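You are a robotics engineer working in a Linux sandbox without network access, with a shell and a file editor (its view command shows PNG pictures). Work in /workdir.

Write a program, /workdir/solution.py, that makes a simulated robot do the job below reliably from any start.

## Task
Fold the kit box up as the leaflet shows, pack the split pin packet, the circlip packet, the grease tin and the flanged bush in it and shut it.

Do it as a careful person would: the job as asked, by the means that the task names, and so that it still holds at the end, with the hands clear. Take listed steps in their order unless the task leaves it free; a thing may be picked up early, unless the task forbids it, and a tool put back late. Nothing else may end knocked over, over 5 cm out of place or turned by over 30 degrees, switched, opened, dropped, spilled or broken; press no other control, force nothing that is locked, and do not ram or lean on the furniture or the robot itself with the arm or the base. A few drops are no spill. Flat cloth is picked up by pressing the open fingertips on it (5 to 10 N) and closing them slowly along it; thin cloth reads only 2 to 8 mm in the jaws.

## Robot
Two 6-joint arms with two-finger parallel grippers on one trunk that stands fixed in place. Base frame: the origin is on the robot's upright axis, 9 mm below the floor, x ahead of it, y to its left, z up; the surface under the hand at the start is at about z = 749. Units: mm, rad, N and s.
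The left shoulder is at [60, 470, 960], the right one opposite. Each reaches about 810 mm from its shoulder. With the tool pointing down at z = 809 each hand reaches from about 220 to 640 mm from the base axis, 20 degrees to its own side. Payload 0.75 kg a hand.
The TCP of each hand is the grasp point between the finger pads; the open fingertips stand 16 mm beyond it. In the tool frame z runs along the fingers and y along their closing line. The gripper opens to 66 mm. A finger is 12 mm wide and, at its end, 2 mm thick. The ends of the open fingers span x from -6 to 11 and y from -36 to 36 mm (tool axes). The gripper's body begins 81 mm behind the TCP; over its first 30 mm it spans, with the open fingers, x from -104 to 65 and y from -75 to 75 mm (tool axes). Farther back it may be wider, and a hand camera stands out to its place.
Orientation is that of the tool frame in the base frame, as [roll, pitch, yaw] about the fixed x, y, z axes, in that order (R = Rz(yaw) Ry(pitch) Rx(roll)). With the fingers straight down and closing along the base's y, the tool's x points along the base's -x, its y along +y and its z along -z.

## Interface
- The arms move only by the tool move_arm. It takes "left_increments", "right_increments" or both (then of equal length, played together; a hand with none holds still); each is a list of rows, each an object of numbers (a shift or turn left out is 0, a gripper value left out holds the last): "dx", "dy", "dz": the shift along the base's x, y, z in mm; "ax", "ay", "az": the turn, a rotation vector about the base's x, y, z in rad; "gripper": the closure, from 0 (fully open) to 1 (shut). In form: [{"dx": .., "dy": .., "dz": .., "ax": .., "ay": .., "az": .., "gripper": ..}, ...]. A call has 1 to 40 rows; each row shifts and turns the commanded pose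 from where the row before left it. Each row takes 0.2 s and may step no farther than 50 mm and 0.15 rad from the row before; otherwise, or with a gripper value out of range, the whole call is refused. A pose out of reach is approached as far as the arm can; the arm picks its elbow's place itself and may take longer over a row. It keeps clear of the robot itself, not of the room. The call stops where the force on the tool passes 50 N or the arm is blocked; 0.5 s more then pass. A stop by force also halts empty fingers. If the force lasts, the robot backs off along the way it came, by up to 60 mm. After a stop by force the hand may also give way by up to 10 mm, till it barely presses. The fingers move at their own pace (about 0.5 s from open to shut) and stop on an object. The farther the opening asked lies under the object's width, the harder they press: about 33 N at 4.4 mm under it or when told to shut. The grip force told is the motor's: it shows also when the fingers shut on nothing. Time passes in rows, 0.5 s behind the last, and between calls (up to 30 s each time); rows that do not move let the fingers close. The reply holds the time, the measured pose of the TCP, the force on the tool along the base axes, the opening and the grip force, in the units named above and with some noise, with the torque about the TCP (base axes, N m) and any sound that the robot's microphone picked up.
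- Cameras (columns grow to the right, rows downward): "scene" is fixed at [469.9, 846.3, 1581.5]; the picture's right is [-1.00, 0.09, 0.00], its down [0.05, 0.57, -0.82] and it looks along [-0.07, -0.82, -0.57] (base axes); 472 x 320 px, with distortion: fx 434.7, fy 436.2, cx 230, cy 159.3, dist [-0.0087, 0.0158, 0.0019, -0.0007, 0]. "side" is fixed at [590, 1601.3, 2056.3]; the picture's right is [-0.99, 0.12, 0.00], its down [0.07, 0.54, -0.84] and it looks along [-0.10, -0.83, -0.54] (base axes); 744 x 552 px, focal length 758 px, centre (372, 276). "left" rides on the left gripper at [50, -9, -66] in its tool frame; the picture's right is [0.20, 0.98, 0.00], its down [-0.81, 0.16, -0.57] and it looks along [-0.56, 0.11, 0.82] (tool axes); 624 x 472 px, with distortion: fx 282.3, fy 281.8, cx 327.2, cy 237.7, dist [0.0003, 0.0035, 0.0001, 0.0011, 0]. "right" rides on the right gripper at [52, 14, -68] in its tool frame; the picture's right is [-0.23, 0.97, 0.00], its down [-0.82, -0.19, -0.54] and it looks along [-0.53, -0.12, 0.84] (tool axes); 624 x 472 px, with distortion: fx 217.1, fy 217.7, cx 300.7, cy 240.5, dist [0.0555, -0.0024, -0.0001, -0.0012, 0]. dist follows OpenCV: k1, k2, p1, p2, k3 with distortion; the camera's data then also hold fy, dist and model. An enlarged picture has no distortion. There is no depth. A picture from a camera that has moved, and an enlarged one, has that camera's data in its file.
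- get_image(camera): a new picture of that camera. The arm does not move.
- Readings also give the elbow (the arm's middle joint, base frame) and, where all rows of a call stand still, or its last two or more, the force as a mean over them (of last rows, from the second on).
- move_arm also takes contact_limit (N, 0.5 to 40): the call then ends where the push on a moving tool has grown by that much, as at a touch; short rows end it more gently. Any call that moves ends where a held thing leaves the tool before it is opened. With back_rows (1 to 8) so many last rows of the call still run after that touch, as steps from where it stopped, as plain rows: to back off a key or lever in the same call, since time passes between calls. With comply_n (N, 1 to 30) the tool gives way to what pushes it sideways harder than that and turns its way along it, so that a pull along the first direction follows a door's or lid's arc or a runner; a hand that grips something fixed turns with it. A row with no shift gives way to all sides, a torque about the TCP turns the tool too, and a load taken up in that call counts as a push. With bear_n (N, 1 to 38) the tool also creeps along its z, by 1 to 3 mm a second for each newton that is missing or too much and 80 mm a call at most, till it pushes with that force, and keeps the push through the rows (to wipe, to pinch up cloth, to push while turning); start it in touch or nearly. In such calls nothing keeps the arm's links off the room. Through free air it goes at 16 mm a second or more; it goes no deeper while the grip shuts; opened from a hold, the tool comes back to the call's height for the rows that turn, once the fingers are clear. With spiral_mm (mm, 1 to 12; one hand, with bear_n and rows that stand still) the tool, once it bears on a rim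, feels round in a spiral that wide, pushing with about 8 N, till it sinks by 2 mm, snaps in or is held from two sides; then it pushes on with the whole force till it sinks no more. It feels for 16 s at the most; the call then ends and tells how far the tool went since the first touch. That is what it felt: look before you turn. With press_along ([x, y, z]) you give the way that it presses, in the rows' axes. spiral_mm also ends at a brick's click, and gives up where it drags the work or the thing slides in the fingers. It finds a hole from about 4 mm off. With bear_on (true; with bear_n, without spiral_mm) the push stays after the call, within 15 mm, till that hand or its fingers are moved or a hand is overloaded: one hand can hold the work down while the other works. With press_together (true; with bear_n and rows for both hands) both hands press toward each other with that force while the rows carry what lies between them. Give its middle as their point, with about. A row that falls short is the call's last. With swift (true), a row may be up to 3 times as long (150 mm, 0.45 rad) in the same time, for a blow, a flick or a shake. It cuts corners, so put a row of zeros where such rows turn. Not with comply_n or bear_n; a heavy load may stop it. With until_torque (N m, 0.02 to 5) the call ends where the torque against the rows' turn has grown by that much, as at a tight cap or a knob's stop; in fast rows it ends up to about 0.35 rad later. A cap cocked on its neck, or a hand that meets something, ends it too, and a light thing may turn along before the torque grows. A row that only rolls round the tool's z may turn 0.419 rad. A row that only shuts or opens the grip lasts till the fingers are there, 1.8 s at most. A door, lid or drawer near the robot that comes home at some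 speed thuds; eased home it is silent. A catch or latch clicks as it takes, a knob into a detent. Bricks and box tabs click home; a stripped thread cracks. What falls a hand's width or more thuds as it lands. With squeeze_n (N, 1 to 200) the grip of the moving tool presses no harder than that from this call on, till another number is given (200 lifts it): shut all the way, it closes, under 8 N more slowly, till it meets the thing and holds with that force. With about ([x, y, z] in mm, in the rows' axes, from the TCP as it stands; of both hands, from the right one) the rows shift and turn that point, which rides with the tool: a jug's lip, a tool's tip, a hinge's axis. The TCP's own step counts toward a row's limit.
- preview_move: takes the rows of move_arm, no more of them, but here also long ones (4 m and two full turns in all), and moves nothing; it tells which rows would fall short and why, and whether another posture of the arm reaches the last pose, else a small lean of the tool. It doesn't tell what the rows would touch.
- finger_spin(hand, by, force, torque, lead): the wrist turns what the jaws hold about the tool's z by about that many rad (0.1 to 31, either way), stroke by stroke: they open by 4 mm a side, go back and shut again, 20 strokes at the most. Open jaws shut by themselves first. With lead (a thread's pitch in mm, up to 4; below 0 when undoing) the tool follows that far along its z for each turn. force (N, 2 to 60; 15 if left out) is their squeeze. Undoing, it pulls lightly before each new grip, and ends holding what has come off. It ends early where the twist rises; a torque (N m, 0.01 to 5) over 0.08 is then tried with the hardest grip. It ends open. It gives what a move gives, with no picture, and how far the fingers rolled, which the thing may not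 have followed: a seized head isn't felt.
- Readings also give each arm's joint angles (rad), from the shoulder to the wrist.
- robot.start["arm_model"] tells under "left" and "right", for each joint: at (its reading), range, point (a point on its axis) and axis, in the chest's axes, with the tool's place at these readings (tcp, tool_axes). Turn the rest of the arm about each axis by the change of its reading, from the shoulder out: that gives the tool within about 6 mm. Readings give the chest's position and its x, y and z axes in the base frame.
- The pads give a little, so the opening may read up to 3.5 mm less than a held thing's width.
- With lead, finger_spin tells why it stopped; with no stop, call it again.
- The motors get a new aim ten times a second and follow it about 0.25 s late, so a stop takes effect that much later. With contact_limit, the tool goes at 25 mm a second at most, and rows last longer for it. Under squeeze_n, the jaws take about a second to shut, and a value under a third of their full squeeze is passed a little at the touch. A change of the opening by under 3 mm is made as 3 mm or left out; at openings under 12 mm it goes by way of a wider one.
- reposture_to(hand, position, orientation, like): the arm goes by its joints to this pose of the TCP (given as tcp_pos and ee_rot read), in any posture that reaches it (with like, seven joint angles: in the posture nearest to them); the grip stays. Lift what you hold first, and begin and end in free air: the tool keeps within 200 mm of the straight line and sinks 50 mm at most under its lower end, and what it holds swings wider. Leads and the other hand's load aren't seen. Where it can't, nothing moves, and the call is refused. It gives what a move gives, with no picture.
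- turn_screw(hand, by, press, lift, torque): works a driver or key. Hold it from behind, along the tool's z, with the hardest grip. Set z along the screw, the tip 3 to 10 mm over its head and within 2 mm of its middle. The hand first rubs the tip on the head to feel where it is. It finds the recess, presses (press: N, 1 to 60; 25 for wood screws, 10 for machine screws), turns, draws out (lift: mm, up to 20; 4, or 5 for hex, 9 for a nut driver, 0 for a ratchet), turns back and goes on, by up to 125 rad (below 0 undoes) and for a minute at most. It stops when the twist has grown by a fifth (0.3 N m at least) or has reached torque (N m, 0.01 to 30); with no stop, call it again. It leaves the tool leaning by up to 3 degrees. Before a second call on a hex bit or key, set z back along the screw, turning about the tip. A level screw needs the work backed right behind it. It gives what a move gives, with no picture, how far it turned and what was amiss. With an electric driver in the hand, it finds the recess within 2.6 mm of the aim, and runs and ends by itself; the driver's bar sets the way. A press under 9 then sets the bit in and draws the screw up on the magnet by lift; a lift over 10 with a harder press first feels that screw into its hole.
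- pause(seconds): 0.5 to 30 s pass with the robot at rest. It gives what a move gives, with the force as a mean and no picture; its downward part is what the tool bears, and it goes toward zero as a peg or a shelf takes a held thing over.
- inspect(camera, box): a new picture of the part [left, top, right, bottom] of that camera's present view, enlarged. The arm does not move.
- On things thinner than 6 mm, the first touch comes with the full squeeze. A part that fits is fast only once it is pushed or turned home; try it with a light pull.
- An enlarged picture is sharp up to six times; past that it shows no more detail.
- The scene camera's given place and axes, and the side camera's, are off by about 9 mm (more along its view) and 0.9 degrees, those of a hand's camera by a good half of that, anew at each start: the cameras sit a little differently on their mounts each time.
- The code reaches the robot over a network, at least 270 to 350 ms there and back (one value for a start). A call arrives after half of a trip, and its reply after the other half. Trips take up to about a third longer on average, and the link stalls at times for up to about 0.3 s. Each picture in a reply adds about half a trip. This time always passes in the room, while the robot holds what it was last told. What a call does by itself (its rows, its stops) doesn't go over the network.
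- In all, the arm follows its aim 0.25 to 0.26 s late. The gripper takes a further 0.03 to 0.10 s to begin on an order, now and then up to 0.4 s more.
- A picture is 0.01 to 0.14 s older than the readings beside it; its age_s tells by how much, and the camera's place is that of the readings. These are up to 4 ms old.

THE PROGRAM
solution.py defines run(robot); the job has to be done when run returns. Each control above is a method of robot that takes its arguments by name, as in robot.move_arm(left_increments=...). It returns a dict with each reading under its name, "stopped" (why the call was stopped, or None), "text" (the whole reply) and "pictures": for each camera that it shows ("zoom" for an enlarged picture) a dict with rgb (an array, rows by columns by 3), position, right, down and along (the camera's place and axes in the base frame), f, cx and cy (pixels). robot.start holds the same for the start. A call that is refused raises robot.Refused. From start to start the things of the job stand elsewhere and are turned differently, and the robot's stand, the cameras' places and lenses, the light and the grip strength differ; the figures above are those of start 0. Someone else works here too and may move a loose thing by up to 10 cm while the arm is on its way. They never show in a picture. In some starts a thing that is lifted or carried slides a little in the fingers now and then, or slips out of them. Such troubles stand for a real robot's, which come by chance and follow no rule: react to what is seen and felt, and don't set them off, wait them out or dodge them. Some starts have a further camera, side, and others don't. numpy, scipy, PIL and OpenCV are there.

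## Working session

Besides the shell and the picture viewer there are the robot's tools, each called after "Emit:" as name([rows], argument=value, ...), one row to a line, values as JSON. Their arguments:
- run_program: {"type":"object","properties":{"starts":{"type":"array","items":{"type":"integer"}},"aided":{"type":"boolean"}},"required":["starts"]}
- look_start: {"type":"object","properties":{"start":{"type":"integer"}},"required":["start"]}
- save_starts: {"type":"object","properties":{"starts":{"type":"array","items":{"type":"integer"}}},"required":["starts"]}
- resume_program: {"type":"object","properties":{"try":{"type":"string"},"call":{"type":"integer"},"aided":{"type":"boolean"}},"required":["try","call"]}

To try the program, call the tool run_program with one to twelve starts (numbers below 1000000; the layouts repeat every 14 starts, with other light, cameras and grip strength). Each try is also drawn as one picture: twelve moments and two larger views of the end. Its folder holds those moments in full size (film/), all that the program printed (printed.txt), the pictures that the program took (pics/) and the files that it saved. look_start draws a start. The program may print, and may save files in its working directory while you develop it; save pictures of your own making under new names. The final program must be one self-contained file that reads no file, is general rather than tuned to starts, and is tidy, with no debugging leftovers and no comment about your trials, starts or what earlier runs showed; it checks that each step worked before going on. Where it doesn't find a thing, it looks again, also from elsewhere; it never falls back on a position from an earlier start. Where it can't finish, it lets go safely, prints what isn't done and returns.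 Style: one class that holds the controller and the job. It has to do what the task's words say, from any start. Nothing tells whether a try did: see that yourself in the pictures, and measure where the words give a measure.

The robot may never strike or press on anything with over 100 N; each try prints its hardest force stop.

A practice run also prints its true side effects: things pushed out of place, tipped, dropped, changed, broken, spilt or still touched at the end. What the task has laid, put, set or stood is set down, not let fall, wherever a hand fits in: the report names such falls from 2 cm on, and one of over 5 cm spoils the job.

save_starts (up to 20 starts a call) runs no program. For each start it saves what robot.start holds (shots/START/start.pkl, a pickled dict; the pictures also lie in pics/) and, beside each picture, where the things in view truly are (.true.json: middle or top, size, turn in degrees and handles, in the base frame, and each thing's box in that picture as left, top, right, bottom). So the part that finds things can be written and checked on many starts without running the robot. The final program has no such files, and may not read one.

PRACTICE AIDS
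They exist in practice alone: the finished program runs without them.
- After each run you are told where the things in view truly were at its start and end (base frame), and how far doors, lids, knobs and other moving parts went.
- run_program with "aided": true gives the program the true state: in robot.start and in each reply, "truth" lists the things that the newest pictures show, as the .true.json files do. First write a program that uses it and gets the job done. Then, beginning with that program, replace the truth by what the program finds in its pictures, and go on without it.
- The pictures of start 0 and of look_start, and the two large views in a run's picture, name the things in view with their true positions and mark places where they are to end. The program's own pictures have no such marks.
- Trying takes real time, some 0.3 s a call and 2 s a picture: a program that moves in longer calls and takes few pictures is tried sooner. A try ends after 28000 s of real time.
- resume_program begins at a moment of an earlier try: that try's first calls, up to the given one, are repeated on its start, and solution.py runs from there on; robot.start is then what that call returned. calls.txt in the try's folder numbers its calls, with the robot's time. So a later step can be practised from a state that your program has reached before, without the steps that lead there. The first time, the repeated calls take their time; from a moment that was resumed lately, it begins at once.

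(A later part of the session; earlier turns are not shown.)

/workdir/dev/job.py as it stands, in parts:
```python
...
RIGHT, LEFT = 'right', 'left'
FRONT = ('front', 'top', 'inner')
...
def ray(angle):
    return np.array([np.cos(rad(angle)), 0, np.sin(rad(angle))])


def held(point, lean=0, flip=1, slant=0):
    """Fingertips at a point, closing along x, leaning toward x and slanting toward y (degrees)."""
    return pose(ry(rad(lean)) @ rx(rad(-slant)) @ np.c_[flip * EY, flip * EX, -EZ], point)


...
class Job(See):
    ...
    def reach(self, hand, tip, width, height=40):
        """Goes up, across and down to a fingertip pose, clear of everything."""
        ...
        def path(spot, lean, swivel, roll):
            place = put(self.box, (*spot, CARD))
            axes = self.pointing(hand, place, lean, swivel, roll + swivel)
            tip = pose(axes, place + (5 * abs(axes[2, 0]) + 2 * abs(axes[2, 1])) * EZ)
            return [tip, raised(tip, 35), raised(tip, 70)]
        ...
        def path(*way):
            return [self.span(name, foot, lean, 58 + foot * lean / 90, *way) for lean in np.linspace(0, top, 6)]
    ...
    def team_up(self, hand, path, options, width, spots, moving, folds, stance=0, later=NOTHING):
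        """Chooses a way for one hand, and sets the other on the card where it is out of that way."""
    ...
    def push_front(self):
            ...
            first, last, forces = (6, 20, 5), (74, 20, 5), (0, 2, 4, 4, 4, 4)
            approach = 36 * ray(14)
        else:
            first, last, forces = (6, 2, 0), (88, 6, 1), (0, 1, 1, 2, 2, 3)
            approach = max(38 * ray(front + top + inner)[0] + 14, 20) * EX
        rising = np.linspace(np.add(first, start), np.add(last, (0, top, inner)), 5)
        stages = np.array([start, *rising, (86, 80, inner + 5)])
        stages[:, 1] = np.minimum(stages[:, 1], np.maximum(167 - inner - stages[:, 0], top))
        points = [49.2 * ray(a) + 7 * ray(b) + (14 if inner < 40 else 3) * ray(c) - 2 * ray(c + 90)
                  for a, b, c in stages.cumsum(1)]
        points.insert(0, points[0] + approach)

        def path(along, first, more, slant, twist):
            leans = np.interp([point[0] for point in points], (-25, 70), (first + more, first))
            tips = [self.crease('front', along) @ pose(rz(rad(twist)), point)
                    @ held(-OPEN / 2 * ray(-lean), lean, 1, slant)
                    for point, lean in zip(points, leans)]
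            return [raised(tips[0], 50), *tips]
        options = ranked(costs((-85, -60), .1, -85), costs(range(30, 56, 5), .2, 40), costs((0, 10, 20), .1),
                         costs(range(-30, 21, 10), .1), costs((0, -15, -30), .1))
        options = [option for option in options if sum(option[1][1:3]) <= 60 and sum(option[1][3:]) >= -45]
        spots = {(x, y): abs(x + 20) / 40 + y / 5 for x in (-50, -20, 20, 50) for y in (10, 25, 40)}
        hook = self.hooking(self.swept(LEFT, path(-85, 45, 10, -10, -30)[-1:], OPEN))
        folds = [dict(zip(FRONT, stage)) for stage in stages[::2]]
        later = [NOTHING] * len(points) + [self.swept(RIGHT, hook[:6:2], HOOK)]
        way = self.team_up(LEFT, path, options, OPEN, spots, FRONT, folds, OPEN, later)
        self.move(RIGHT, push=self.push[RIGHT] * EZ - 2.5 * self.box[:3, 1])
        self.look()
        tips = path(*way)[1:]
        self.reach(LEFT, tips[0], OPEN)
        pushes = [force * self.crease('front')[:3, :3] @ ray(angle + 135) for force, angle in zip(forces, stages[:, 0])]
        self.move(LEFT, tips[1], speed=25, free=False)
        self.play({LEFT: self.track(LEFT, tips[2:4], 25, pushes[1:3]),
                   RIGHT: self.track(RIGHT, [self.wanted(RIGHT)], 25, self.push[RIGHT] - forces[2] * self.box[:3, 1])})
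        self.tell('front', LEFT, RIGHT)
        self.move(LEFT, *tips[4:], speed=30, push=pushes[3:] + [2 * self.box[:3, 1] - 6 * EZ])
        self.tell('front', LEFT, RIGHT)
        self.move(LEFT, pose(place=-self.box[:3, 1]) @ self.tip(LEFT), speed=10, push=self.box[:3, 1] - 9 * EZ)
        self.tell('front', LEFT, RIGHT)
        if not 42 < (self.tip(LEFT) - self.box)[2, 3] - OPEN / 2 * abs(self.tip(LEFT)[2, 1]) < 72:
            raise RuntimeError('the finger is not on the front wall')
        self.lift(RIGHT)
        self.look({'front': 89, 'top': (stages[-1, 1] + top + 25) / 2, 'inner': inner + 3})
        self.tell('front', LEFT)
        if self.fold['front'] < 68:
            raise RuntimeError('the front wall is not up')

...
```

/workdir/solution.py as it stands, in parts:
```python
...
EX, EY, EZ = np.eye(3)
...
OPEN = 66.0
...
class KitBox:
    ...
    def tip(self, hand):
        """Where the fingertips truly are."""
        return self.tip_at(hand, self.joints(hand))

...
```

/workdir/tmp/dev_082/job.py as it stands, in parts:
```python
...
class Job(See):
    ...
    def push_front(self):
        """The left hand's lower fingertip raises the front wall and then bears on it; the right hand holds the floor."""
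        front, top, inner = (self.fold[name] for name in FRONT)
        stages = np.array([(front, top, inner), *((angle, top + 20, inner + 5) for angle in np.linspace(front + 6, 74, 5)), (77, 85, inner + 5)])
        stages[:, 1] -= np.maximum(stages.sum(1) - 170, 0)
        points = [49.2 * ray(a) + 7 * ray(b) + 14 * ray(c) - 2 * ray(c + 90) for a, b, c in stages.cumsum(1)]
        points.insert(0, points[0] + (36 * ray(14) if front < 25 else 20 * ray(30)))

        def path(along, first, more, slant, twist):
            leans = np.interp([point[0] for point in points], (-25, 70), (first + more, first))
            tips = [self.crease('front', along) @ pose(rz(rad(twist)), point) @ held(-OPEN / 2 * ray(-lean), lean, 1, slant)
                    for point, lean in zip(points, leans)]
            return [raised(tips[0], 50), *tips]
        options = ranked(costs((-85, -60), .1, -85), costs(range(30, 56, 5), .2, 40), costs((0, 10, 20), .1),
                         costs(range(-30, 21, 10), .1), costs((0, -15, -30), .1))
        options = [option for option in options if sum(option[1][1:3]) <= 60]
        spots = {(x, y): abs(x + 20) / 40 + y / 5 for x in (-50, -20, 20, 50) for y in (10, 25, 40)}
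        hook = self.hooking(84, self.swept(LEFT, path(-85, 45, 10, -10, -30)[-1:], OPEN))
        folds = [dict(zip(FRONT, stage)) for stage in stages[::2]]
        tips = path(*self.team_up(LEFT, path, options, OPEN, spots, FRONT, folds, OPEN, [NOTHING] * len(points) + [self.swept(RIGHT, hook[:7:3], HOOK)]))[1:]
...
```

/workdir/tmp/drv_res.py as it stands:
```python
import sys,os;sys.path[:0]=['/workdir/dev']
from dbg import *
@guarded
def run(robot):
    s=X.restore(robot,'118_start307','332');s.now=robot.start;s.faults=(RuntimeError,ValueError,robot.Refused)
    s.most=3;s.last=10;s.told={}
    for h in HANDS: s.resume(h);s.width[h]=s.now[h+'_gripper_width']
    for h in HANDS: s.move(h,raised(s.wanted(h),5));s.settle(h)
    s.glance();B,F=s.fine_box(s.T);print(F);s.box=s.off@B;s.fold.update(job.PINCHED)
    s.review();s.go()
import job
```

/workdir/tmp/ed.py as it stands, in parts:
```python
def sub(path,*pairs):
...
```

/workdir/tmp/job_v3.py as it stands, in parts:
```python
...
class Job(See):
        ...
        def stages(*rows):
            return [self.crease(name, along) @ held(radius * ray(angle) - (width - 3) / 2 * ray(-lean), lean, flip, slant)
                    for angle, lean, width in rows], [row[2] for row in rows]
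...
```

View /workdir/runs/117_start317/film.png

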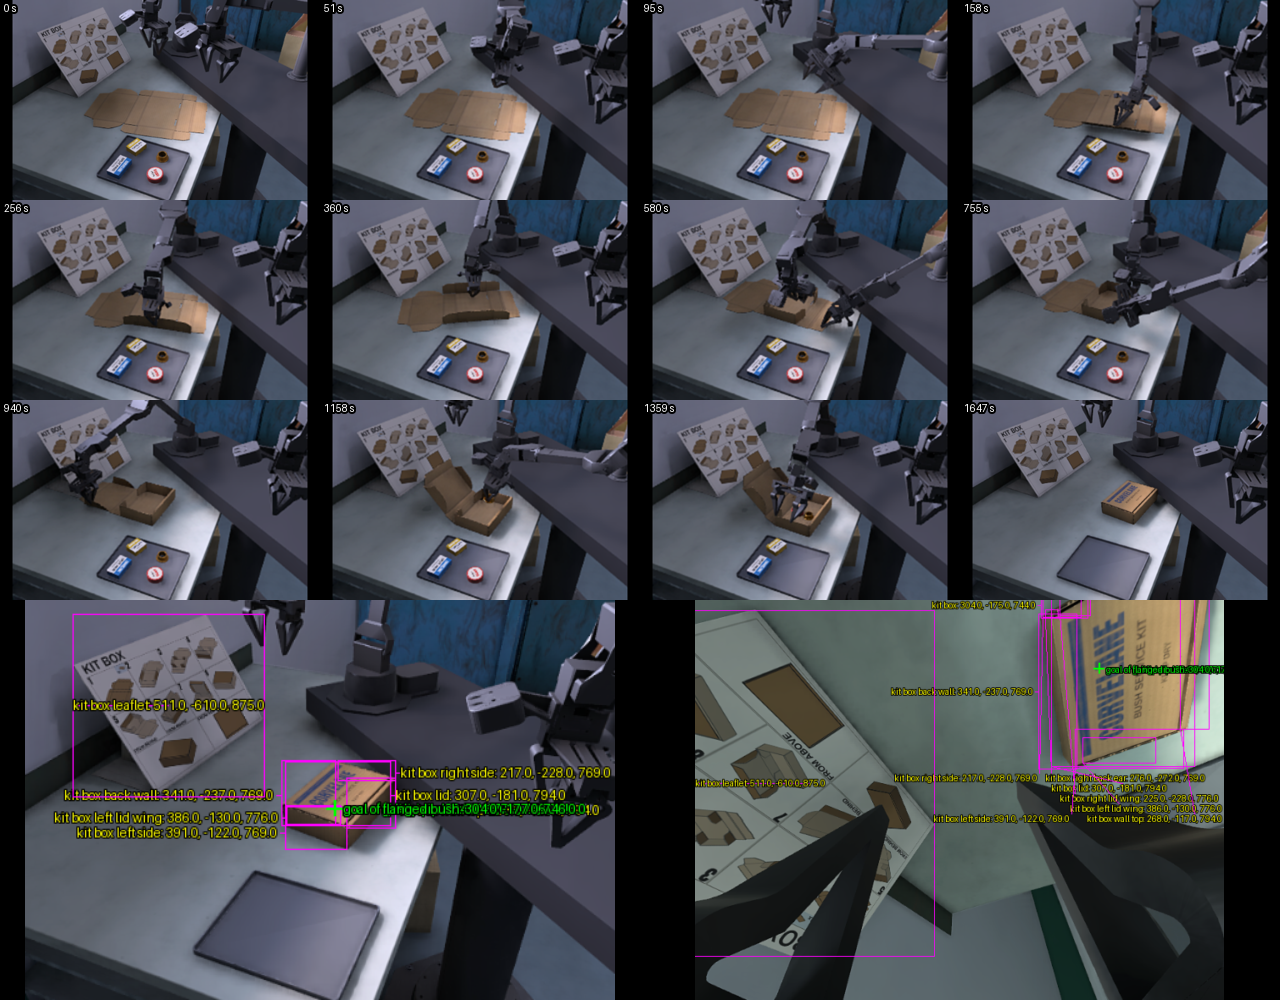

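```bash
cd /workdir; sed -n 731,916p dev/job.py
```

```text
    def hold_wall(self):
        if not self.pressing(LEFT):
            self.clear(RIGHT)
            self.press(LEFT, self.lean_on({(-100, y, 50.7): abs(y - 20) / 8 for y in (-20, 0, 20)}, 27, 68), 0, 18)

    def fold_wing(self, name):
        """Creases one of the lid's wings so far that it will pass inside the walls."""
        alongs = costs((0, 14, 28), .1, 14)
        self.mind_platform([{name: 25}])
        self.clear(LEFT)
        if self.fold[name] < 17:
            self.prise(name, 40.8, alongs)
        if 17 <= self.fold[name] < 65:
            self.let_back(name, *self.bend(name, 40.8, 138, alongs))
        if self.fold[name] >= 65:
            self.overfold(name, alongs, -46, ((20, OPEN), (29, 54), (33, 41), (32, 31), (22, 23), (5, 20)), .5)
            self.look({name: 99})

    def raise_back(self):
        """Creases the lid's flap, and by the flap draws the lid and the back wall up."""
        alongs = costs((-50, -25, 0, 25, 50), .03)
        self.hold_wall()
        if self.fold['flap'] < 17:
            (self.undercut if self.attempt % 2 else self.prise)('flap', 40.1, alongs)
        if self.fold['flap'] < 17:
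            return
        stages = ((0, 0, 60), (12, 8, 48), (30, 12, 44), (50, 12, 42), (68, 12, 42), (85, 14, 42))
        folds = [dict(zip(('back', 'lid', 'flap'), stage)) for stage in stages]
        (flip, along, slant), radius = self.bend('flap', 40.1, 98, alongs, folds)
        tips = [self.crease('flap', along, {'back': back, 'lid': lid})
                @ held(radius * ray(flap) + 3 * EX, 90 - flap, flip, slant)
                for back, lid, flap in stages]
        pulls = [force * self.crease('back')[:3, :3] @ ray(stage[0] + 30)
                 for force, stage in zip((3, 4, 3, 1, 0, 0), stages)]
        for tip, pull in zip(tips, pulls):
            self.move(RIGHT, tip, speed=45, push=pull, free=False)
            self.tell('back', RIGHT)
        self.wait(3)
        self.move(RIGHT, *tips[-2:2:-1], speed=50, free=False)
        self.move(RIGHT, width=30, free=False)
        self.withdraw(RIGHT, backed(self.wanted(RIGHT), 45))
        self.lift(LEFT)
        self.fast = {*self.fast, *itertools.product(('wing', 'back ear'), (1, -1))}
        self.look({'back': 38, 'lid': 6, 'flap': 45})

    def lower_lid(self):
        """The right hand brings the lid forward by its top, or from its hinge up if it is creased already."""
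        start = np.array([self.fold['back'], self.fold['lid']])
        creased = start[1] > 28 and start.sum() > 80 and self.attempt % 3 < 2
        if start[1] > 20:
            stages = [*np.linspace(start, (90, 54), 5), (89, 54)]
        else:
            stages = [*np.linspace(start, (82, 18), 5), (89, 27), (89, 40), (89, 54)]
        sweep = [self.card_cloud(fold={'back': back, 'lid': lid}) for back, lid in stages]
        sweep = [cloud[cloud[:, 2] > self.box[2, 3] + 75] for cloud in sweep]

        def by_top(along, rake, lean, roll):
            tips, hinge = [], self.crease('back', along)
            for back, total in np.cumsum(stages, 1):
                tilt, normal = np.interp(total, (45, 100), (rake, 0)), ray(total - 90)
                point = 133.5 * ray(total) + 15 * ray(-tilt) - 25 * ray(90 - tilt)
                point += max(1.5 + 5 * normal[0] - point @ normal, 0) * normal
                tips.append(pose(turn(rad(tilt) * hinge[:3, 1]) @ self.pointing(RIGHT, hinge[:3, 3], lean, 0, roll),
                                 put(hinge, 49.2 * ray(back) + point)))
            return [pose(place=25 * hinge[:3, 0]) @ tips[0], *tips]

        def by_wall(lean, swivel, roll):
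            hinge = self.crease('back', 70)
            axes = self.pointing(RIGHT, hinge[:3, 3], lean, swivel, roll + swivel)
            tips = [pose(axes, put(hinge, 49.2 * ray(back) + radius * ray(total) + 4 * ray(total - 90)))
                    for (back, total), radius in zip(np.cumsum(stages, 1), [20] * 5 + [100])]
            return [pose(place=25 * hinge[:3, 0]) @ tips[0], *tips]
        if creased:
            path, options = by_wall, ranked(costs((30, 40, 50), .1), costs(range(0, 121, 15)),
                                            costs(range(-180, 180, 45), .01))
        else:
            path, options = by_top, ranked(costs((60, 75), .1, 75), costs((30, 20), .4, 30),
                                           costs((0, 10, 20), .2, 10), costs(range(-135, 136, 45), .01))
        lids = (sweep[0], *sweep[:-1], NOTHING) if creased else [NOTHING]
        rest, rests = self.leaning({(x, -63, 53): abs(x + 55) / 10 for x in (-65, -55)}, 10, 35, 50)
        left, right = self.pair(
            LEFT, rest, rests, 0, [np.concatenate(sweep[-4:]), NOTHING], (),
            lambda clouds: self.choose(RIGHT, path, options, 0, [np.r_[clouds[0], lid] for lid in lids]))
        guide, tips = rest(*left)[0], path(*right)
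        self.reach(RIGHT, tips[0], 0)
        self.press(LEFT, guide, 0, 20 if creased else 14)
        self.move(RIGHT, *tips[1:], speed=40, push=np.outer([3] * 5 + [1] if creased else 1, -self.box[:3, 1]))
        self.tell('lid', RIGHT, LEFT)
        self.move(LEFT, push=(0, 0, 0), free=False)
        self.withdraw(LEFT, raised(self.wanted(LEFT), 10), backed(raised(self.wanted(LEFT), 10), 60), speed=40)
        self.look({'back': 89, 'lid': min(stages[-1][1], 51), 'flap': self.fold['flap'], **BACK_EARS})
        if self.fold['back'] + self.fold['lid'] < 118:
            raise RuntimeError('the lid did not come along')

    def back_up(self, along):
        """Stands the right hand's fingers on the bench, close behind the back wall."""
        def path(flip):
            tip = self.crease('back', along) @ pose(rz(np.pi / 2), (9.5, 0, -1)) @ held((0, 0, 0), 0, flip, -8)
            return [tip, raised(tip, 6), pose(place=16 * self.box[:3, 1] + 6 * EZ) @ tip]
        tips = path(*self.choose(RIGHT, path, ranked(FLIPS)))
        self.reach(RIGHT, tips[2], OPEN)
        self.move(RIGHT, tips[1], speed=20, free=False)
        self.move(RIGHT, tips[0], speed=15, push=-20 * EZ)
        self.tell('stop', RIGHT, LEFT)
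        self.follow(tips[0])
        return tips[2]

    def tuck(self):
        """The left hand straddles the lid's front crease: one finger bends the flap in, one bears the lid down."""
        lid, flap = self.fold['back'] + self.fold['lid'] - 90, self.fold['flap']
        stages = ((lid, flap - 25, 22), (max(lid + 2, 53), flap + 10, 22),
                  (59, 80, 16), (63, 94, 7), (68, 102, 3), (78, 100, 2))

        def widths(lean):
            return [min(24 * np.sin(rad(max(flap, 80))) / np.cos(rad(lid - lean)) + slack, 50)
                    for lid, flap, slack in stages]

        def path(along, lean, slant):
            points = [49.2 * EZ + 133.5 * ray(90 + lid) + 22 * ray(90 + lid + flap) for lid, flap, _ in stages]
            offset = 5 * abs(np.sin(rad(slant))) * ray(90 + lean)
            return [self.crease('back', along) @ held(point + width / 2 * ray(lean) + offset, -lean, -1, slant)
                    for point, width in zip(points, widths(lean))]

        def go(stage, inward, down):
            self.move(LEFT, self.wanted(LEFT), path(*way)[stage], speed=20,
                      width=(self.width[LEFT], widths(way[1])[stage]), push=inward * self.box[:3, 1] - down * EZ)
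            self.tell('tuck', LEFT)
            return (self.tip(LEFT) - self.wanted(LEFT))[2, 3]
        options = ranked(costs((-60, -40), .05), costs(range(30, 56, 5), .2, 35), costs(range(-30, 31, 10), .15))
        way = self.choose(LEFT, path, options, 40)
        self.squeeze = 200
        self.reach(LEFT, path(*way)[0], widths(way[1])[0], 15)
        go(1, 0, 1.5)
        self.move(RIGHT, pose(place=15 * self.box[:3, 1] + 25 * EZ) @ self.wanted(RIGHT), speed=30, push=(0, 0, 0),
                  free=False)
        behind = self.back_up(way[0])
        for stage, inward, down in ((2, 3, 3), (3, 7, 3.5), (4, 8, 4)):
            go(stage, inward, down)
        for _ in range(4):
            if go(5, 6, 4) < 7:
                break
            go(4, 8, 4)
            self.box = self.box @ pose(place=1.5 * EY)
            go(4, 8, 4)
        else:
            raise RuntimeError('the flap does not go in')
        self.move(LEFT, pose(place=-2 * self.box[:3, 1]) @ self.wanted(LEFT), speed=10, push=-3 * EZ)
        self.tell('eased', LEFT)
        self.move(RIGHT, behind, speed=20, push=(0, 0, 0), free=False)
        self.tell('left', LEFT)
        self.fold.update(back=88, lid=79, flap=95)

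    def press_lid(self):
        """The right hand takes the lid over from the left and presses it level."""
        def path(spot, lean, roll):
            places = [put(self.box, (spot, -35, z)) for z in (85, 75, 53.5)]
            return [pose(self.pointing(RIGHT, place, lean, 0, roll), place) for place in places]
        options = ranked(costs((40, 70), .03), costs((0, 10, 20, 30), .2), costs(range(-135, 136, 45), .01))
        tips = path(*self.choose(RIGHT, path, options, 0))
        self.reach(RIGHT, tips[0], 0)
        self.move(RIGHT, tips[1], speed=15, push=-2 * EZ)
        self.tell('over', RIGHT, LEFT)
        if self.push[LEFT].any():
            self.move(LEFT, raised(self.wanted(LEFT), 3), speed=10, width=self.width[LEFT] + 10, push=(0, 0, 0),
                      free=False)
            self.withdraw(LEFT, backed(self.wanted(LEFT), 70), speed=40)
        self.tell('gone', RIGHT)
        self.move(RIGHT, tips[2], speed=20, push=-3 * EZ)
        self.tell('shut', RIGHT)
        self.move(RIGHT, push=-np.clip(3 + 2 * (self.tip(RIGHT) - tips[2])[2, 3], 3, 12) * EZ)
        self.wait(8)
        self.tell('shut', RIGHT)
        self.lift(RIGHT, 120)
        self.fold.update(back=89, lid=91, flap=86)

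    def shut(self):
        self.clear(LEFT)
        if self.fold['back'] + self.fold['lid'] < 163:
            self.lower_lid()
            self.tuck()
        self.press_lid()
        if not self.dry:
            self.review()

    # ------------------------------------------------------------------ where the box is to lie
```

```bash
cd /workdir; sed -n 1330,1480p dev/job.py; grep -n "SHAPES" -A6 dev/see.py | head -80; cat dev/dbg.py
```

```text
            return self.count_in(part, next(int(slot) for slot in gaps.argsort() if slot not in self.packed))
        self.map_things(tray=False)
        try:
            hand, take, *_ = self.ferry(part, HANDS)
        except RuntimeError:
            if self.dry or part['where'] in INSIDE:
                raise
            self.parts = []
            return self.draw_near(part)
        if self.dry:
            return
        self.clear(OTHER[hand])
        self.reach(hand, backed(take, 90), OPEN, 0)
        if part['where'] != 'heap':
            shot = self.shoot(hand)
            self.log('near', [shot])
            near = self.near(part, self.parts_on(part['where'], shot), 25)
            if not near and self.attempt < 2:
                raise RuntimeError('the part is not where it was')
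            near = (near or [part])[0]
            if near['whole'] and near['sides'][0] < 26 and self.attempt < 4:
                self.parts = []
                return self.topple(hand, near)
            if near['whole']:
                axes, part = part['frame'][:3, :3], dict(near, round=(part if part['whole'] else near)['round'])
                part['frame'] = pose(axes, part['frame'][:3, 3]) if part['round'] else part['frame']
        self.note('part', part['frame'][:2, 3], part['sides'])
        hand, take, leave, width, skew, slot = self.ferry(part, [hand])
        self.grasp(hand, part, take, width, skew)
        leave = inv(self.box) @ leave
        self.transfer(hand, take, leave)
        self.move(hand, width=OPEN)
        shot, part = self.shoot(hand), dict(part, frame=self.box @ leave @ inv(take) @ part['frame'])
        self.log('laid', [shot])
        near = (self.near(part, self.parts_on('box', shot), 20)
                or self.near(part, self.parts_on('box', self.hover(RIGHT, self.box[:3, 3], 220)), 20))
        if not near:
            raise RuntimeError('the part is not seen in the box')
        self.note('seen', put(inv(self.box), near[0]['frame'][:3, 3]), near[0]['sides'])
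        self.count_in(dict(part, frame=near[0]['frame']), slot)

    def count_in(self, part, slot):
        self.packed, self.parts = {**self.packed, slot: dict(part, frame=inv(self.box) @ part['frame'])}, self.parts[1:]

    # ------------------------------------------------------------------ the whole job

    def let_go(self):
        """Frees the hands, last the one that holds the box down."""
        for hand in sorted(HANDS, key=self.pressing):
            width = min(self.now[hand + '_gripper_width'] + (15 if self.fast or hand == LEFT else OPEN), OPEN)
            for way in (backed(raised(self.tip(hand), 25), 35), raised(self.tip(hand), 50)):
                try:
                    self.move(hand, self.tip(hand), push=(0, 0, 0), free=False)
                    self.move(hand, raised(self.wanted(hand), 5), width=width, free=False)
                    self.withdraw(hand, way, speed=40)
                    break
                except self.faults as error:
                    print(f'letting go: {error}')

    def review(self, view=0):
        """Takes the hands away and sees anew how the box stands."""
        self.let_go()
        self.parts = []
        self.map_things()
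        with contextlib.suppress(RuntimeError):
            self.look()
        for hand in HANDS:
            self.clear(hand)
        shots = self.glance() + [self.hover(RIGHT, put(self.box, (0, 60, 30)), 240, view)]
        self.refit(shots)
        self.check_lock()

    def work(self):
        """Goes on with the first step that is not done, and returns the titles of those left."""
        steps, tries, upsets = self.steps(), [], 0
        while True:
            try:
                if upsets:
                    self.review(upsets - 1)
                left = [step for step in steps if not step.done()]
                if not left or tries.count(left[0].title) == 8:
                    return [step.title for step in left]
                title, action = left[0].title, left[0].action
                self.attempt, upsets = tries.count(title), 0
                tries.append(title)
                self.begin(steps.index(left[0]), title)
                if action is type(self).pack and not self.parts:
                    self.scan()
                if not any(part['where'] in INSIDE for part in self.parts):
                    self.relocate(left)
                action(self)
                self.map_things()
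            except self.faults as error:
                print(f'{tries[-1]}: {error}')
                upsets += 1
                if upsets > 3:
                    return [step.title for step in steps if not step.done()]

    def run(self):
        left = ['find the box, the tray and the leaflet']
        try:
            self.survey()
            left = self.work()
            if left:
                self.let_go()
            for hand in HANDS:
                self.clear(hand)
        except self.faults as error:
            print(error)
        print('Not done: ' + ', '.join(left) if left else 'The box is folded, packed and shut.')

    def steps(self):
        """The job: for each step its title, its action, where it wants the box, and its check."""
        def panel(name, action, angle, *wishes):
            title = f"fold the {RIGHT if name[1] > 0 else LEFT} {name[0]}"
            return Step(title, lambda job: action(job, name), wishes, lambda: self.fold[name] > angle)

        def side(name, *wishes):
            first = panel(name, kind.raise_side, 67, *wishes)
            title = first.title.replace('fold', 'square')
            return first, Step(title, lambda job: job.square_side(name), wishes, lambda: name in self.squared)

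        def part(count):
            wishes = [(LEFT, 0, 0, -670)] if norm(self.tray[:2, 3] - self.shoulder[RIGHT][:2]) > 640 else []
            return Step(f'pack part {count} of 4', kind.pack, wishes, lambda: len(self.packed) >= count)
        kind = type(self)
        sides = [side(('side', 1), ('platform', 150, 10, 225), ('platform', 146, -128, 190), (RIGHT, 0, 0, -500)),
                 side(('side', -1), (RIGHT, -150, 0, -565), ('tray', -150, 0, 40), ('platform', 110, -128, 190))]
        return [
            *itertools.chain(*sorted(sides, key=lambda pair: -min(self.rehearse(pair[0].action, self.box), 8))),
            panel(('back ear', 1), kind.fold_ear, 62,
                  ('platform', 110, 68, 280), ('platform', -80, -100, 280), (LEFT, -80, -100, -650)),
            panel(('back ear', -1), kind.fold_ear, 62,
                  (RIGHT, -110, 68, -530), ('platform', -80, -100, 290), (LEFT, -80, -100, -650)),
            panel(('front ear', 1), kind.fold_ear, 62,
                  ('platform', 110, -68, 272), (LEFT, -80, -100, -670)),
            panel(('front ear', -1), kind.fold_ear, 62,
                  (RIGHT, -110, -68, -530), ('platform', -40, -160, 280), (LEFT, -80, -160, -650)),
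            Step('crease the front wall', kind.start_front,
                 [('platform', 96, -165, 194), ('platform', -120, -200, 280), ('edge', 0, -175, 0),
                  (RIGHT, 0, -145, -565), (LEFT, -85, -150, -675)],
                 lambda: sum(self.fold[name] for name in FRONT) > 24),
            Step('lock the front wall', kind.fold_front,
                 [('platform', 96, -165, 198), ('platform', -120, -200, 245),
                  (LEFT, -80, 0, -750), (RIGHT, 40, -70, -540)],
                 lambda: 'front' in self.fast),
            panel(('wing', 1), kind.fold_wing, 87,
                  ('platform', 138, 200, 260), (RIGHT, 0, 200, -440), ('leaflet', 138, 200, 70)),
            panel(('wing', -1), kind.fold_wing, 87,
                  (RIGHT, -138, 200, -560), ('tray', -138, 200, 40), ('leaflet', -138, 200, 70)),
            Step('raise the back wall', kind.raise_back,
7:SHAPES = {('front', 'top', 'inner'): ((0, 0, 0), (0, 30, 8), (25, 45, 10), (52, 50, 15), (52, 60, 50),
8-                                      (52, 45, 105), (90, 86, 94)),
9-          ('back', 'lid', 'flap'): ((0, 0, 0), (0, 0, 45), (20, 10, 48), (40, 6, 48), (40, 25, 55), (5, 25, 55),
10-                                    (48, 43, 55), (69, 47, 55), (86, 60, 55), (86, 79, 92), (89, 91, 86))}
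11-GRID = lattice([(-240, 240), (-240, 240), (0, 0)], 1).reshape(481, 481, 3)
12-CORNERS = (np.repeat(range(len(PANELS)), 12),
13-           np.concatenate([np.c_[np.resize(panel[3], (12, 2)), [CARD / 2] * 12] for panel in PANELS.values()]))
--
244:            for names, shapes in SHAPES.items():
245-                if names[0] not in self.fast:
246-                    self.fold = max([self.fold] + [{**self.fold, **dict(zip(names, shape))} for shape in shapes],
247-                                    key=lambda fold: self.evidence(shots, fold))
248-                    share = self.fit(shots, names)
249-            fits.append((share, self.box, self.fold))
250-            if share > .5:
"""Development helpers: state snapshots for resume_program, truth printing."""
import pickle,numpy as np,cv2,os,glob
from core import *
np.set_printoptions(suppress=True,linewidth=200,precision=1)
NAMES={'front wall':'front','wall top':'top','inner wall':'inner','back wall':'back','lid':'lid','lid flap':'flap'}
for w,s in HANDS.items():
    NAMES.update({w+' side':('side',s),w+' front ear':('front ear',s),w+' back ear':('back ear',s),w+' lid wing':('wing',s)})
def short(k): return k if isinstance(k,str) else 'LR'[k[1]>0]+''.join(w[0] for w in k[0].split())
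class Spy:
    def __init__(s,robot): s.r=robot;s.start=robot.start;s.Refused=robot.Refused;s.n=0;s.last=robot.start;s.trace=[]
    def __getattr__(s,name):
        def f(**k):
            s.n+=1;s.last=getattr(s.r,name)(**k)
            s.trace.append((s.n,name,{a:b for a,b in s.last.items() if a!='pictures'}))
            for a in s.last['text'].splitlines():
                if any(w in a.lower() for w in('sound','hear','micro','click','thud')): print('  SOUND',s.n,a[:200])
            return s.last
        return f
class Dbg:
    def truth(s): return {t['name']:t for t in s.robot.last.get('truth',[])}
    def true_fold(s): return {NAMES[n[8:]]:t['now'] for n,t in s.truth().items() if n[8:] in NAMES}
    def true_box(s):
        b=s.truth().get('kit box');return None if b is None else pose(rz(rad(b['yaw'])),np.array(b['centre'])-[0,0,1.5])
    def note(s,*a):
        if not s.dry or s.__dict__.get('loud'): print('  ',*a)
    def tell(s,tag,*hands):
        if s.dry: return
        o=f'[{s.robot.n}] {tag}:';b=s.truth().get('kit box')
        if b: d=inv(s.box)@s.__dict__.get("off",np.eye(4))@s.true_box();o+=' box%s y%.0f t%s'%(d[:3,3].round().astype(int),deg(np.arctan2(d[1,0],d[0,0])),b['tilt'])
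        old=s.__dict__.setdefault('told',{});new={k:v for k,v in s.true_fold().items() if abs(v-old.get(k,0))>1.5};old.update(new)
        o+=' '+' '.join(f'{short(k)}={v:.0f}' for k,v in sorted(new.items(),key=lambda x:short(x[0])))
        for h in hands: o+=f" | {h[0]} {put(inv(s.box),s.tip(h)[:3,3])} e{s.box[:3,:3].T@(s.tip(h)-s.wanted(h))[:3,3]} F{(s.box[:3,:3].T@s.now[h+'_force']).round().astype(int)} w{s.now[h+'_gripper_width']:.0f} g{s.now[h+'_grasp_force']:.0f}"
        print(' '.join(o.split()),flush=True)
    def mark(s,name):
        if s.dry: return
        pickle.dump(({k:v for k,v in s.__dict__.items() if k!='robot'},s.robot.n),open(f'state_{name}.pkl','wb'));print('MARK',name,s.robot.n,flush=True)
    @classmethod
    def restore(cls,robot,run,name):
        s=cls.__new__(cls);d,n=pickle.load(open(f'/workdir/runs/{run}/state_{name}.pkl','rb'));s.__dict__.update(d);s.robot=Spy(robot);s.robot.n=n;s.__dict__.pop('last',0);return s
    @classmethod
    def find(cls,robot,*runs):
        best=None
        for f in sum([glob.glob(f'/workdir/runs/{r}_start*/state_*.pkl') for r in runs],[]):
            if f.split('/')[-2].split('start')[1]!=os.getcwd().split('start')[-1] and 'start' in os.getcwd(): continue
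            now=pickle.load(open(f,'rb'))[0]['now'];e=abs(now['t']-robot.start['t'])/5+sum(norm(np.subtract(now[h+'_tcp_pos'],robot.start[h+'_tcp_pos'])) for h in HANDS)
            if best is None or e<best[0]: best=e,f
        print('  from',best);return cls.restore(robot,best[1].split('/')[-2],best[1].split('state_')[1][:-4])
    def snap(s,tag,cam='scene',at=(0,0,30),r=130):
        if s.dry: return
        sh=s.shoot(cam) if cam in HANDS else s.shoot(cam,put(s.box,at),r);cv2.imwrite(f'v{s.robot.n:03d}_{tag}.png',sh['rgb'][...,::-1]);return sh
    def at(s,p,z=(0,0,-1),y=(1,0,0)):
        z=unit(z);x=unit(np.cross(y,z));return s.box@pose(np.c_[x,np.cross(z,x),z],p)
    def to(s,h,T,width=None):
        q=s.joints_for(h,T,None);print('  q',h,np.round(q,2).tolist());s.swing(h,q,width)
    def play(s,tracks,free=True):
        super().play(tracks,free)
        if s.dry: return
        with open('lag.pkl','ab') as f:
            for h in tracks:
                q=s.joints(h);ax,pt,T=s.chain(h,q);J=np.cross(ax,(T@TIP)[:3,3]-pt)*1e-3
                pickle.dump(dict(n=s.robot.n,h=h,q=q,e=q-s.solve(h,s.aim[h],q)-s.lag_terms(h,q,0*q)@s.lag[h],d=s.drift[h].copy(),t=J@s.now[h+'_force'],p=s.push[h]),f)
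    def upright(s,h,p,bend=.6):
        P=put(s.box,p);d=s.box[:3,:3].T@unit((s.shoulder[h]-P)*[1,1,0])
        for a in range(0,80,3):
            z=lean(a,d)
            if s.joints_for(h,s.at(p,z,np.cross(d,EZ)),None)[2]>bend: return z,np.cross(d,EZ)
def guarded(f):
    def run(robot):
        import sys
        out=sys.stdout;sys.stdout=open('full.txt','w')
        inner(robot)
        sys.stdout.close();sys.stdout=out
        print(''.join([l[:160] for l in open('full.txt') if not l.startswith((' ','[','MARK','STEP','blank','calib'))][-4:]))
    def inner(robot):
        try: f(robot)
        except Exception as e:
            import traceback;print('ERROR',repr(e),[(x.name,x.lineno) for x in traceback.extract_tb(e.__traceback__)][1:])
    return run
def lean(a,d=(1,0,0)): return -np.cos(rad(a))*EZ-np.sin(rad(a))*unit(d)
from job import *
class X(Dbg,Job):
    trust=True
    def log(s,tag,shots,**k):
        S=[{**{a:b for a,b in x.items() if a not in('tan','hue','light','rgb','free')},'png':cv2.imencode('.png',np.dstack([x['rgb'],x['free'].astype('u1')]))[1]} for x in shots]
        pickle.dump(dict(shots=S,box=s.box,fold=dict(s.fold),tray=s.tray,things=s.truth(),off=s.__dict__.get('off'),**k),open(f'log_{s.robot.n:04d}_{tag}.pkl','wb'))
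    def shoot(s,*a,**k):
        sh=super().shoot(*a,**k);s.__dict__.setdefault('T',{}).update(s.truth());return sh
    def fine_box(s,T):
        F={NAMES[n[8:]]:t['now'] for n,t in T.items() if n[8:] in NAMES};fr=s.frames({**s.fold,**F});A=[];B=[]
        if 'kit box' in T: A.append((0,0));B.append(T['kit box']['centre'][:2])
        for n,t in T.items():
            k=NAMES.get(n[8:]);p=k
            while p and p!='floor' and p in F: p=PANELS[p][0]
            if k and p=='floor': A.append(put(fr[PANELS[k][0]],(*PANELS[k][1],1.5))[:2]);B.append(t['pivot'][:2])
        if len(A)<3: return None,F
        A=np.array(A)@[1,1j];B=np.array(B)@[1,1j];a=np.angle(((B-B.mean())*np.conj(A-A.mean())).sum());c=B.mean()-A.mean()*np.exp(1j*a)
        return pose(rz(a),(c.real,c.imag,s.box[2,3])),F
    def true_box(s):
        b=s.truth().get('kit box');return None if b is None else pose(rz(rad(b['yaw'])),(*b['centre'][:2],s.box[2,3]+b['centre'][2]-s.__dict__.setdefault('z0',b['centre'][2])))
    def anchor(s): s.off=s.box@inv(s.fine_box(s.T)[0]);s.true_box()
    def look(s,expect=(),place=None):
        s.fold.update(expect)
        if place is not None: s.box=place
        if s.dry: return
        shots=s.glance();B,F=s.fine_box(s.T);B=None if B is None else s.off@B
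        s.log('look',shots,expect=dict(expect),B=B,F=F)
        st=s.box,s.fold;share=s.fit(shots,list(expect));s.judge('look %.2f'%share,B,F)
        if share<.12: s.box,s.fold=st;raise RuntimeError('the box is not where it should be')
    def glance(s): s.T={};return super().glance()
    def refit(s,shots):
        B,F=s.fine_box(s.T);B=None if B is None else s.off@B
        s.log('review',shots,expect={},B=B,F=F);super().refit(shots);s.judge('review',B,F)
    def judge(s,o,B,F):
        if B is not None:
            d=inv(B)@s.box
            if s.apart(B,s.box)>5:
                o+=' BADPOSE %s %.1f'%(d[:2,3],deg(heading(d)))
                if not s.trust: s.box=B
        for k,v in F.items():
            if abs(v-s.fold[k])>6 and k not in s.fast:
                o+=' BAD %s %.0f/%.0f'%(short(k),s.fold[k],v)
                if not s.trust: s.fold[k]=v
        s.robot.last=dict(s.robot.last,truth=list(s.T.values()));s.tell(o)
    def begin(s,k,name):
        print('STEP',k,name,'t=%.0f'%s.now['t'],'call',s.robot.n,flush=True)
        pickle.dump(({k:v for k,v in s.__dict__.items() if k!='robot'},s.robot.n),open(f'state_{s.robot.n}.pkl','wb'))
        if k>=s.__dict__.get('last',99) or s.attempt>=s.__dict__.get('most',9): raise SystemError('enough')
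    def go(s):
        left=s.work()
        if left: print('FAILED',left[0]);return
        for h in HANDS: s.clear(h)
        s.mark('end');s.look();print('DONE',{short(k):round(v) for k,v in s.true_fold().items()})
R,L='right','left'
```

```bash
cd /workdir; cat tmp/ed.py; python - <<'E'
import sys;sys.path.insert(0,'tmp')
from ed import sub
sub('dev/job.py','''        points = [49.2 * ray(a) + 7 * ray(b) + (14 if inner < 40 else 3) * ray(c) - 2 * ray(c + 90)
                  for a, b, c in stages.cumsum(1)]
        points.insert(0, points[0] + approach)
''','''        points = [49.2 * ray(a) + 7 * ray(b) + 14 * ray(c) - 2 * ray(c + 90) for a, b, c in stages.cumsum(1)]
        width, weight, lowest = OPEN, 1, 42
        if inner > 40:                      # a curled wall is pushed from below, its ridge between the fingers
            points = [39 * ray(angle) for angle in np.linspace(max(front - 12, 5), 87, 7)]
            width, weight, lowest, forces, approach = 22, 1.6, 20, (0, 3, 4, 5, 6, 6), 25 * EX
        points.insert(0, points[0] + approach)
''','''                    @ held(-OPEN / 2 * ray(-lean), lean, 1, slant)
                    for point, lean in zip(points, leans)]''','''                    @ held(-width / 2 * ray(-lean), lean, 1, slant)
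                    for point, lean in zip(points, leans)]''',
'''path(-85, 45, 10, -10, -30)[-1:], OPEN))''','''path(-85, 45, 10, -10, -30)[-1:], width))''',
'''self.team_up(LEFT, path, options, OPEN, spots, FRONT, folds, OPEN, later)''','''self.team_up(LEFT, path, options, width, spots, FRONT, folds, OPEN, later)''',
'''        self.reach(LEFT, tips[0], OPEN)
        pushes''','''        self.reach(LEFT, tips[0], width)
        pushes''',
'''pushes[3:] + [2 * self.box[:3, 1] - 6 * EZ])''','''pushes[3:] + [weight * (2 * self.box[:3, 1] - 6 * EZ)])''',
'''speed=10, push=self.box[:3, 1] - 9 * EZ)''','''speed=10,
                  push=weight * (self.box[:3, 1] - 9 * EZ))''',
'''if not 42 < (self.tip(LEFT) - self.box)[2, 3] - OPEN / 2''','''if not lowest < (self.tip(LEFT) - self.box)[2, 3] - width / 2''')
sub('dev/see.py','''(52, 50, 15), (52, 60, 50),
                                      (52, 45, 105), (90, 86, 94)),''','''(52, 50, 15), (52, 60, 50),
                                      (25, 36, 72), (52, 40, 72), (52, 45, 105), (90, 86, 94)),''')
E
cp tmp/drv_res.py solution.py; cat runs/117_start307/printed.txt | head -30; sed -n 400,452p runs/117_start307/calls.txt | cut -c1-200
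```

```text
def sub(path,*pairs):
    t=open(path).read()
    for a,b in zip(pairs[::2],pairs[1::2]):
        if isinstance(a,tuple):
            i=t.index(a[0]);j=t.index(a[1],i+1);t=t[:i]+b+t[j:]
        else:
            assert t.count(a)==1,(t.count(a),a);t=t.replace(a,b)
    open(path,'w').write(t)
lock the front wall: the left hand fell short
letting go: the left hand fell short
lock the front wall: the front wall is not up
lock the front wall: the right hand has no hold
lock the front wall: the front wall is not up
lock the front wall: the right hand has no hold
lock the front wall: the front wall is not up
lock the front wall: the front wall is not up
lock the front wall: the front wall is not up
Not done: lock the front wall, fold the right wing, fold the left wing, raise the back wall, pack part 1 of 4, pack part 2 of 4, pack part 3 of 4, pack part 4 of 4, shut the lid
400 932.1 s move_arm
401 935.2 s move_arm
402 937.0 s move_arm
403 937.4 s inspect
404 937.9 s inspect
405 938.4 s get_image
406 942.7 s move_arm
407 950.0 s move_arm
408 952.6 s move_arm
409 953.7 s move_arm
410 955.3 s move_arm
411 956.8 s move_arm
412 958.2 s move_arm
413 959.7 s move_arm
414 961.1 s move_arm
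415 962.6 s move_arm
416 963.6 s move_arm
417 965.0 s move_arm
418 966.1 s move_arm
419 968.2 s move_arm
420 969.3 s move_arm
421 970.7 s move_arm
422 972.1 s move_arm
423 973.1 s move_arm
424 974.5 s move_arm
425 976.0 s move_arm
426 978.5 s move_arm
427 979.9 s move_arm
428 981.4 s move_arm
429 984.0 s move_arm
430 984.3 s inspect
431 984.8 s inspect
432 985.3 s get_image
433 985.7 s get_image
434 995.8 s move_arm
435 997.2 s move_arm
436 998.2 s move_arm
437 999.2 s move_arm
438 1000.2 s move_arm
439 1005.3 s move_arm
440 1006.7 s move_arm
441 1007.1 s inspect
442 1007.6 s inspect
443 1008.1 s get_image
444 1010.6 s move_arm
445 1012.0 s move_arm
446 1013.1 s move_arm
447 1014.1 s move_arm
448 1015.2 s move_arm
449 1015.5 s get_image
450 1028.2 s move_arm
451 1030.5 s move_arm
452 1031.7 s move_arm
```

Emit:
resume_program(try="117_start307", call=449, aided=true)

```text
start 307: the program ran to its end; ended at 1295 s after 139 calls; force stops 0; side effects: none; picture: runs/120_start307/film.png
truly, at the start (base frame, mm): kit box middle [362.0, -285.0, 732.0], turned -101.0 degrees; split pin packet middle [444.0, 26.0, 744.0], turned -66.0 degrees; kit box inside top [364.0, -285.0, 733.0], turned -101.0 degrees; circlip packet middle [462.0, -73.0, 743.0], turned 149.0 degrees; grease tin middle [371.0, 33.0, 743.0], turned -152.0 degrees; flanged bush middle [349.0, -57.0, 743.0], turned -143.0 degrees; service kit tray middle [405.0, -4.0, 737.0], turned -95.0 degrees; kit box back wall middle [457.0, -304.0, 732.0], turned to -0.0 degrees (shut 90.0, open 0.0); kit box right side middle [337.0, -408.0, 732.0], turned to 0.0 degrees (shut 90.0, open 0.0); kit box front wall middle [268.0, -265.0, 732.0], turned to -0.0 degrees (shut 90.0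, open 0.0); kit box right back ear middle [431.0, -427.0, 732.0], turned to 0.0 degrees (shut 90.0, open 0.0); kit box left side middle [387.0, -161.0, 732.0], turned to 0.0 degrees (shut 90.0, open 0.0); kit box wall top middle [241.0, -260.0, 732.0], turned to -0.0 degrees (shut 90.0, open 0.0); kit box left back ear middle [481.0, -180.0, 732.0], turned to 0.0 degrees (shut 90.0, open 0.0); kit box lid middle [546.0, -322.0, 732.0], turned to 0.0 degrees (shut 90.0, open 0.0); kit box right front ear middle [242.0, -389.0, 732.0], turned to -0.0 degrees (shut 90.0, open 0.0)
truly, at the end (base frame, mm): kit box middle [400.0, -254.0, 732.0], turned -110.0 degrees; split pin packet middle [443.0, 26.0, 744.0], turned -66.0 degrees; kit box inside top [402.0, -255.0, 733.0], turned -110.0 degrees; circlip packet middle [461.0, -72.0, 743.0], turned 149.0 degrees; grease tin middle [370.0, 34.0, 743.0], turned -152.0 degrees; flanged bush middle [348.0, -56.0, 743.0], turned -143.0 degrees; kit box right front ear middle [311.0, -299.0, 757.0], turned to 89.6 degrees (shut 90.0, open 0.0); kit box wall top middle [336.0, -231.0, 781.0], turned to 84.5 degrees (shut 90.0, open 0.0); kit box inner wall middle [340.0, -232.0, 757.0], turned to 94.7 degrees (shut 90.0, open 0.0); kit box front wall middle [333.0, -230.0, 756.0], turned to 89.4 degrees (shut 90.0, open 0.0); kit box right side middle [366.0, -350.0, 756.0], turned to 88.9 degrees (shut 90.0, open 0.0); kit box left front ear middle [361.0, -162.0, 757.0], turned to 89.6 degrees (shut 90.0, open 0.0); kit box left side middle [435.0, -158.0, 756.0], turned to 88.9 degrees (shut 90.0, open 0.0); kit box right back ear middle [444.0, -350.0, 757.0], turned to 78.8 degrees (shut 90.0, open 0.0); kit box left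 back ear middle [495.0, -209.0, 757.0], turned to 79.2 degrees (shut 90.0, open 0.0); kit box back wall middle [491.0, -287.0, 732.0], turned to -0.5 degrees (shut 90.0, open 0.0)
truly, parts that move: kit box back wall turns from 90 (shut) to 0 (open) degrees: -0 at the start, -0.6 to 1.5 on the way, -0.5 at the end; kit box right side turns from 90 (shut) to 0 (open) degrees: 0 at the start, 0 to 88.9 on the way, 88.9 at the end; kit box front wall turns from 90 (shut) to 0 (open) degrees: -0 at the start, -0 to 91.4 on the way, 89.4 at the end; kit box right back ear turns from 90 (shut) to 0 (open) degrees: 0 at the start, 0 to 78.9 on the way, 78.8 at the end; kit box left side turns from 90 (shut) to 0 (open) degrees: 0 at the start, 0 to 88.9 on the way, 88.9 at the end; kit box wall top turns from 90 (shut) to 0 (open) degrees: -0 at the start, -0 to 84.5 on the way, 84.5 at the end; kit box left back ear turns from 90 (shut) to 0 (open) degrees: 0 at the start, 0 to 79.2 on the way, 79.2 at the end; kit box lid turns from 90 (shut) to 0 (open) degrees: 0 at the start, 0 to 0 on the way, -0 at the end
{'inner': 71.3, ('back ear', 1): 78.9, ('side', 1): 87.8, 'top': 40.0, ('back ear', -1): 79.2, ('side', -1): 88.2, 'front': 51.9, 'back': -0.0, ('front ear', -1lock the front wall: the finger is not on the front wall
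ERROR SystemError('enough') [('run', 10), ('go', 129), ('work', 1419), ('begin', 127)]
```

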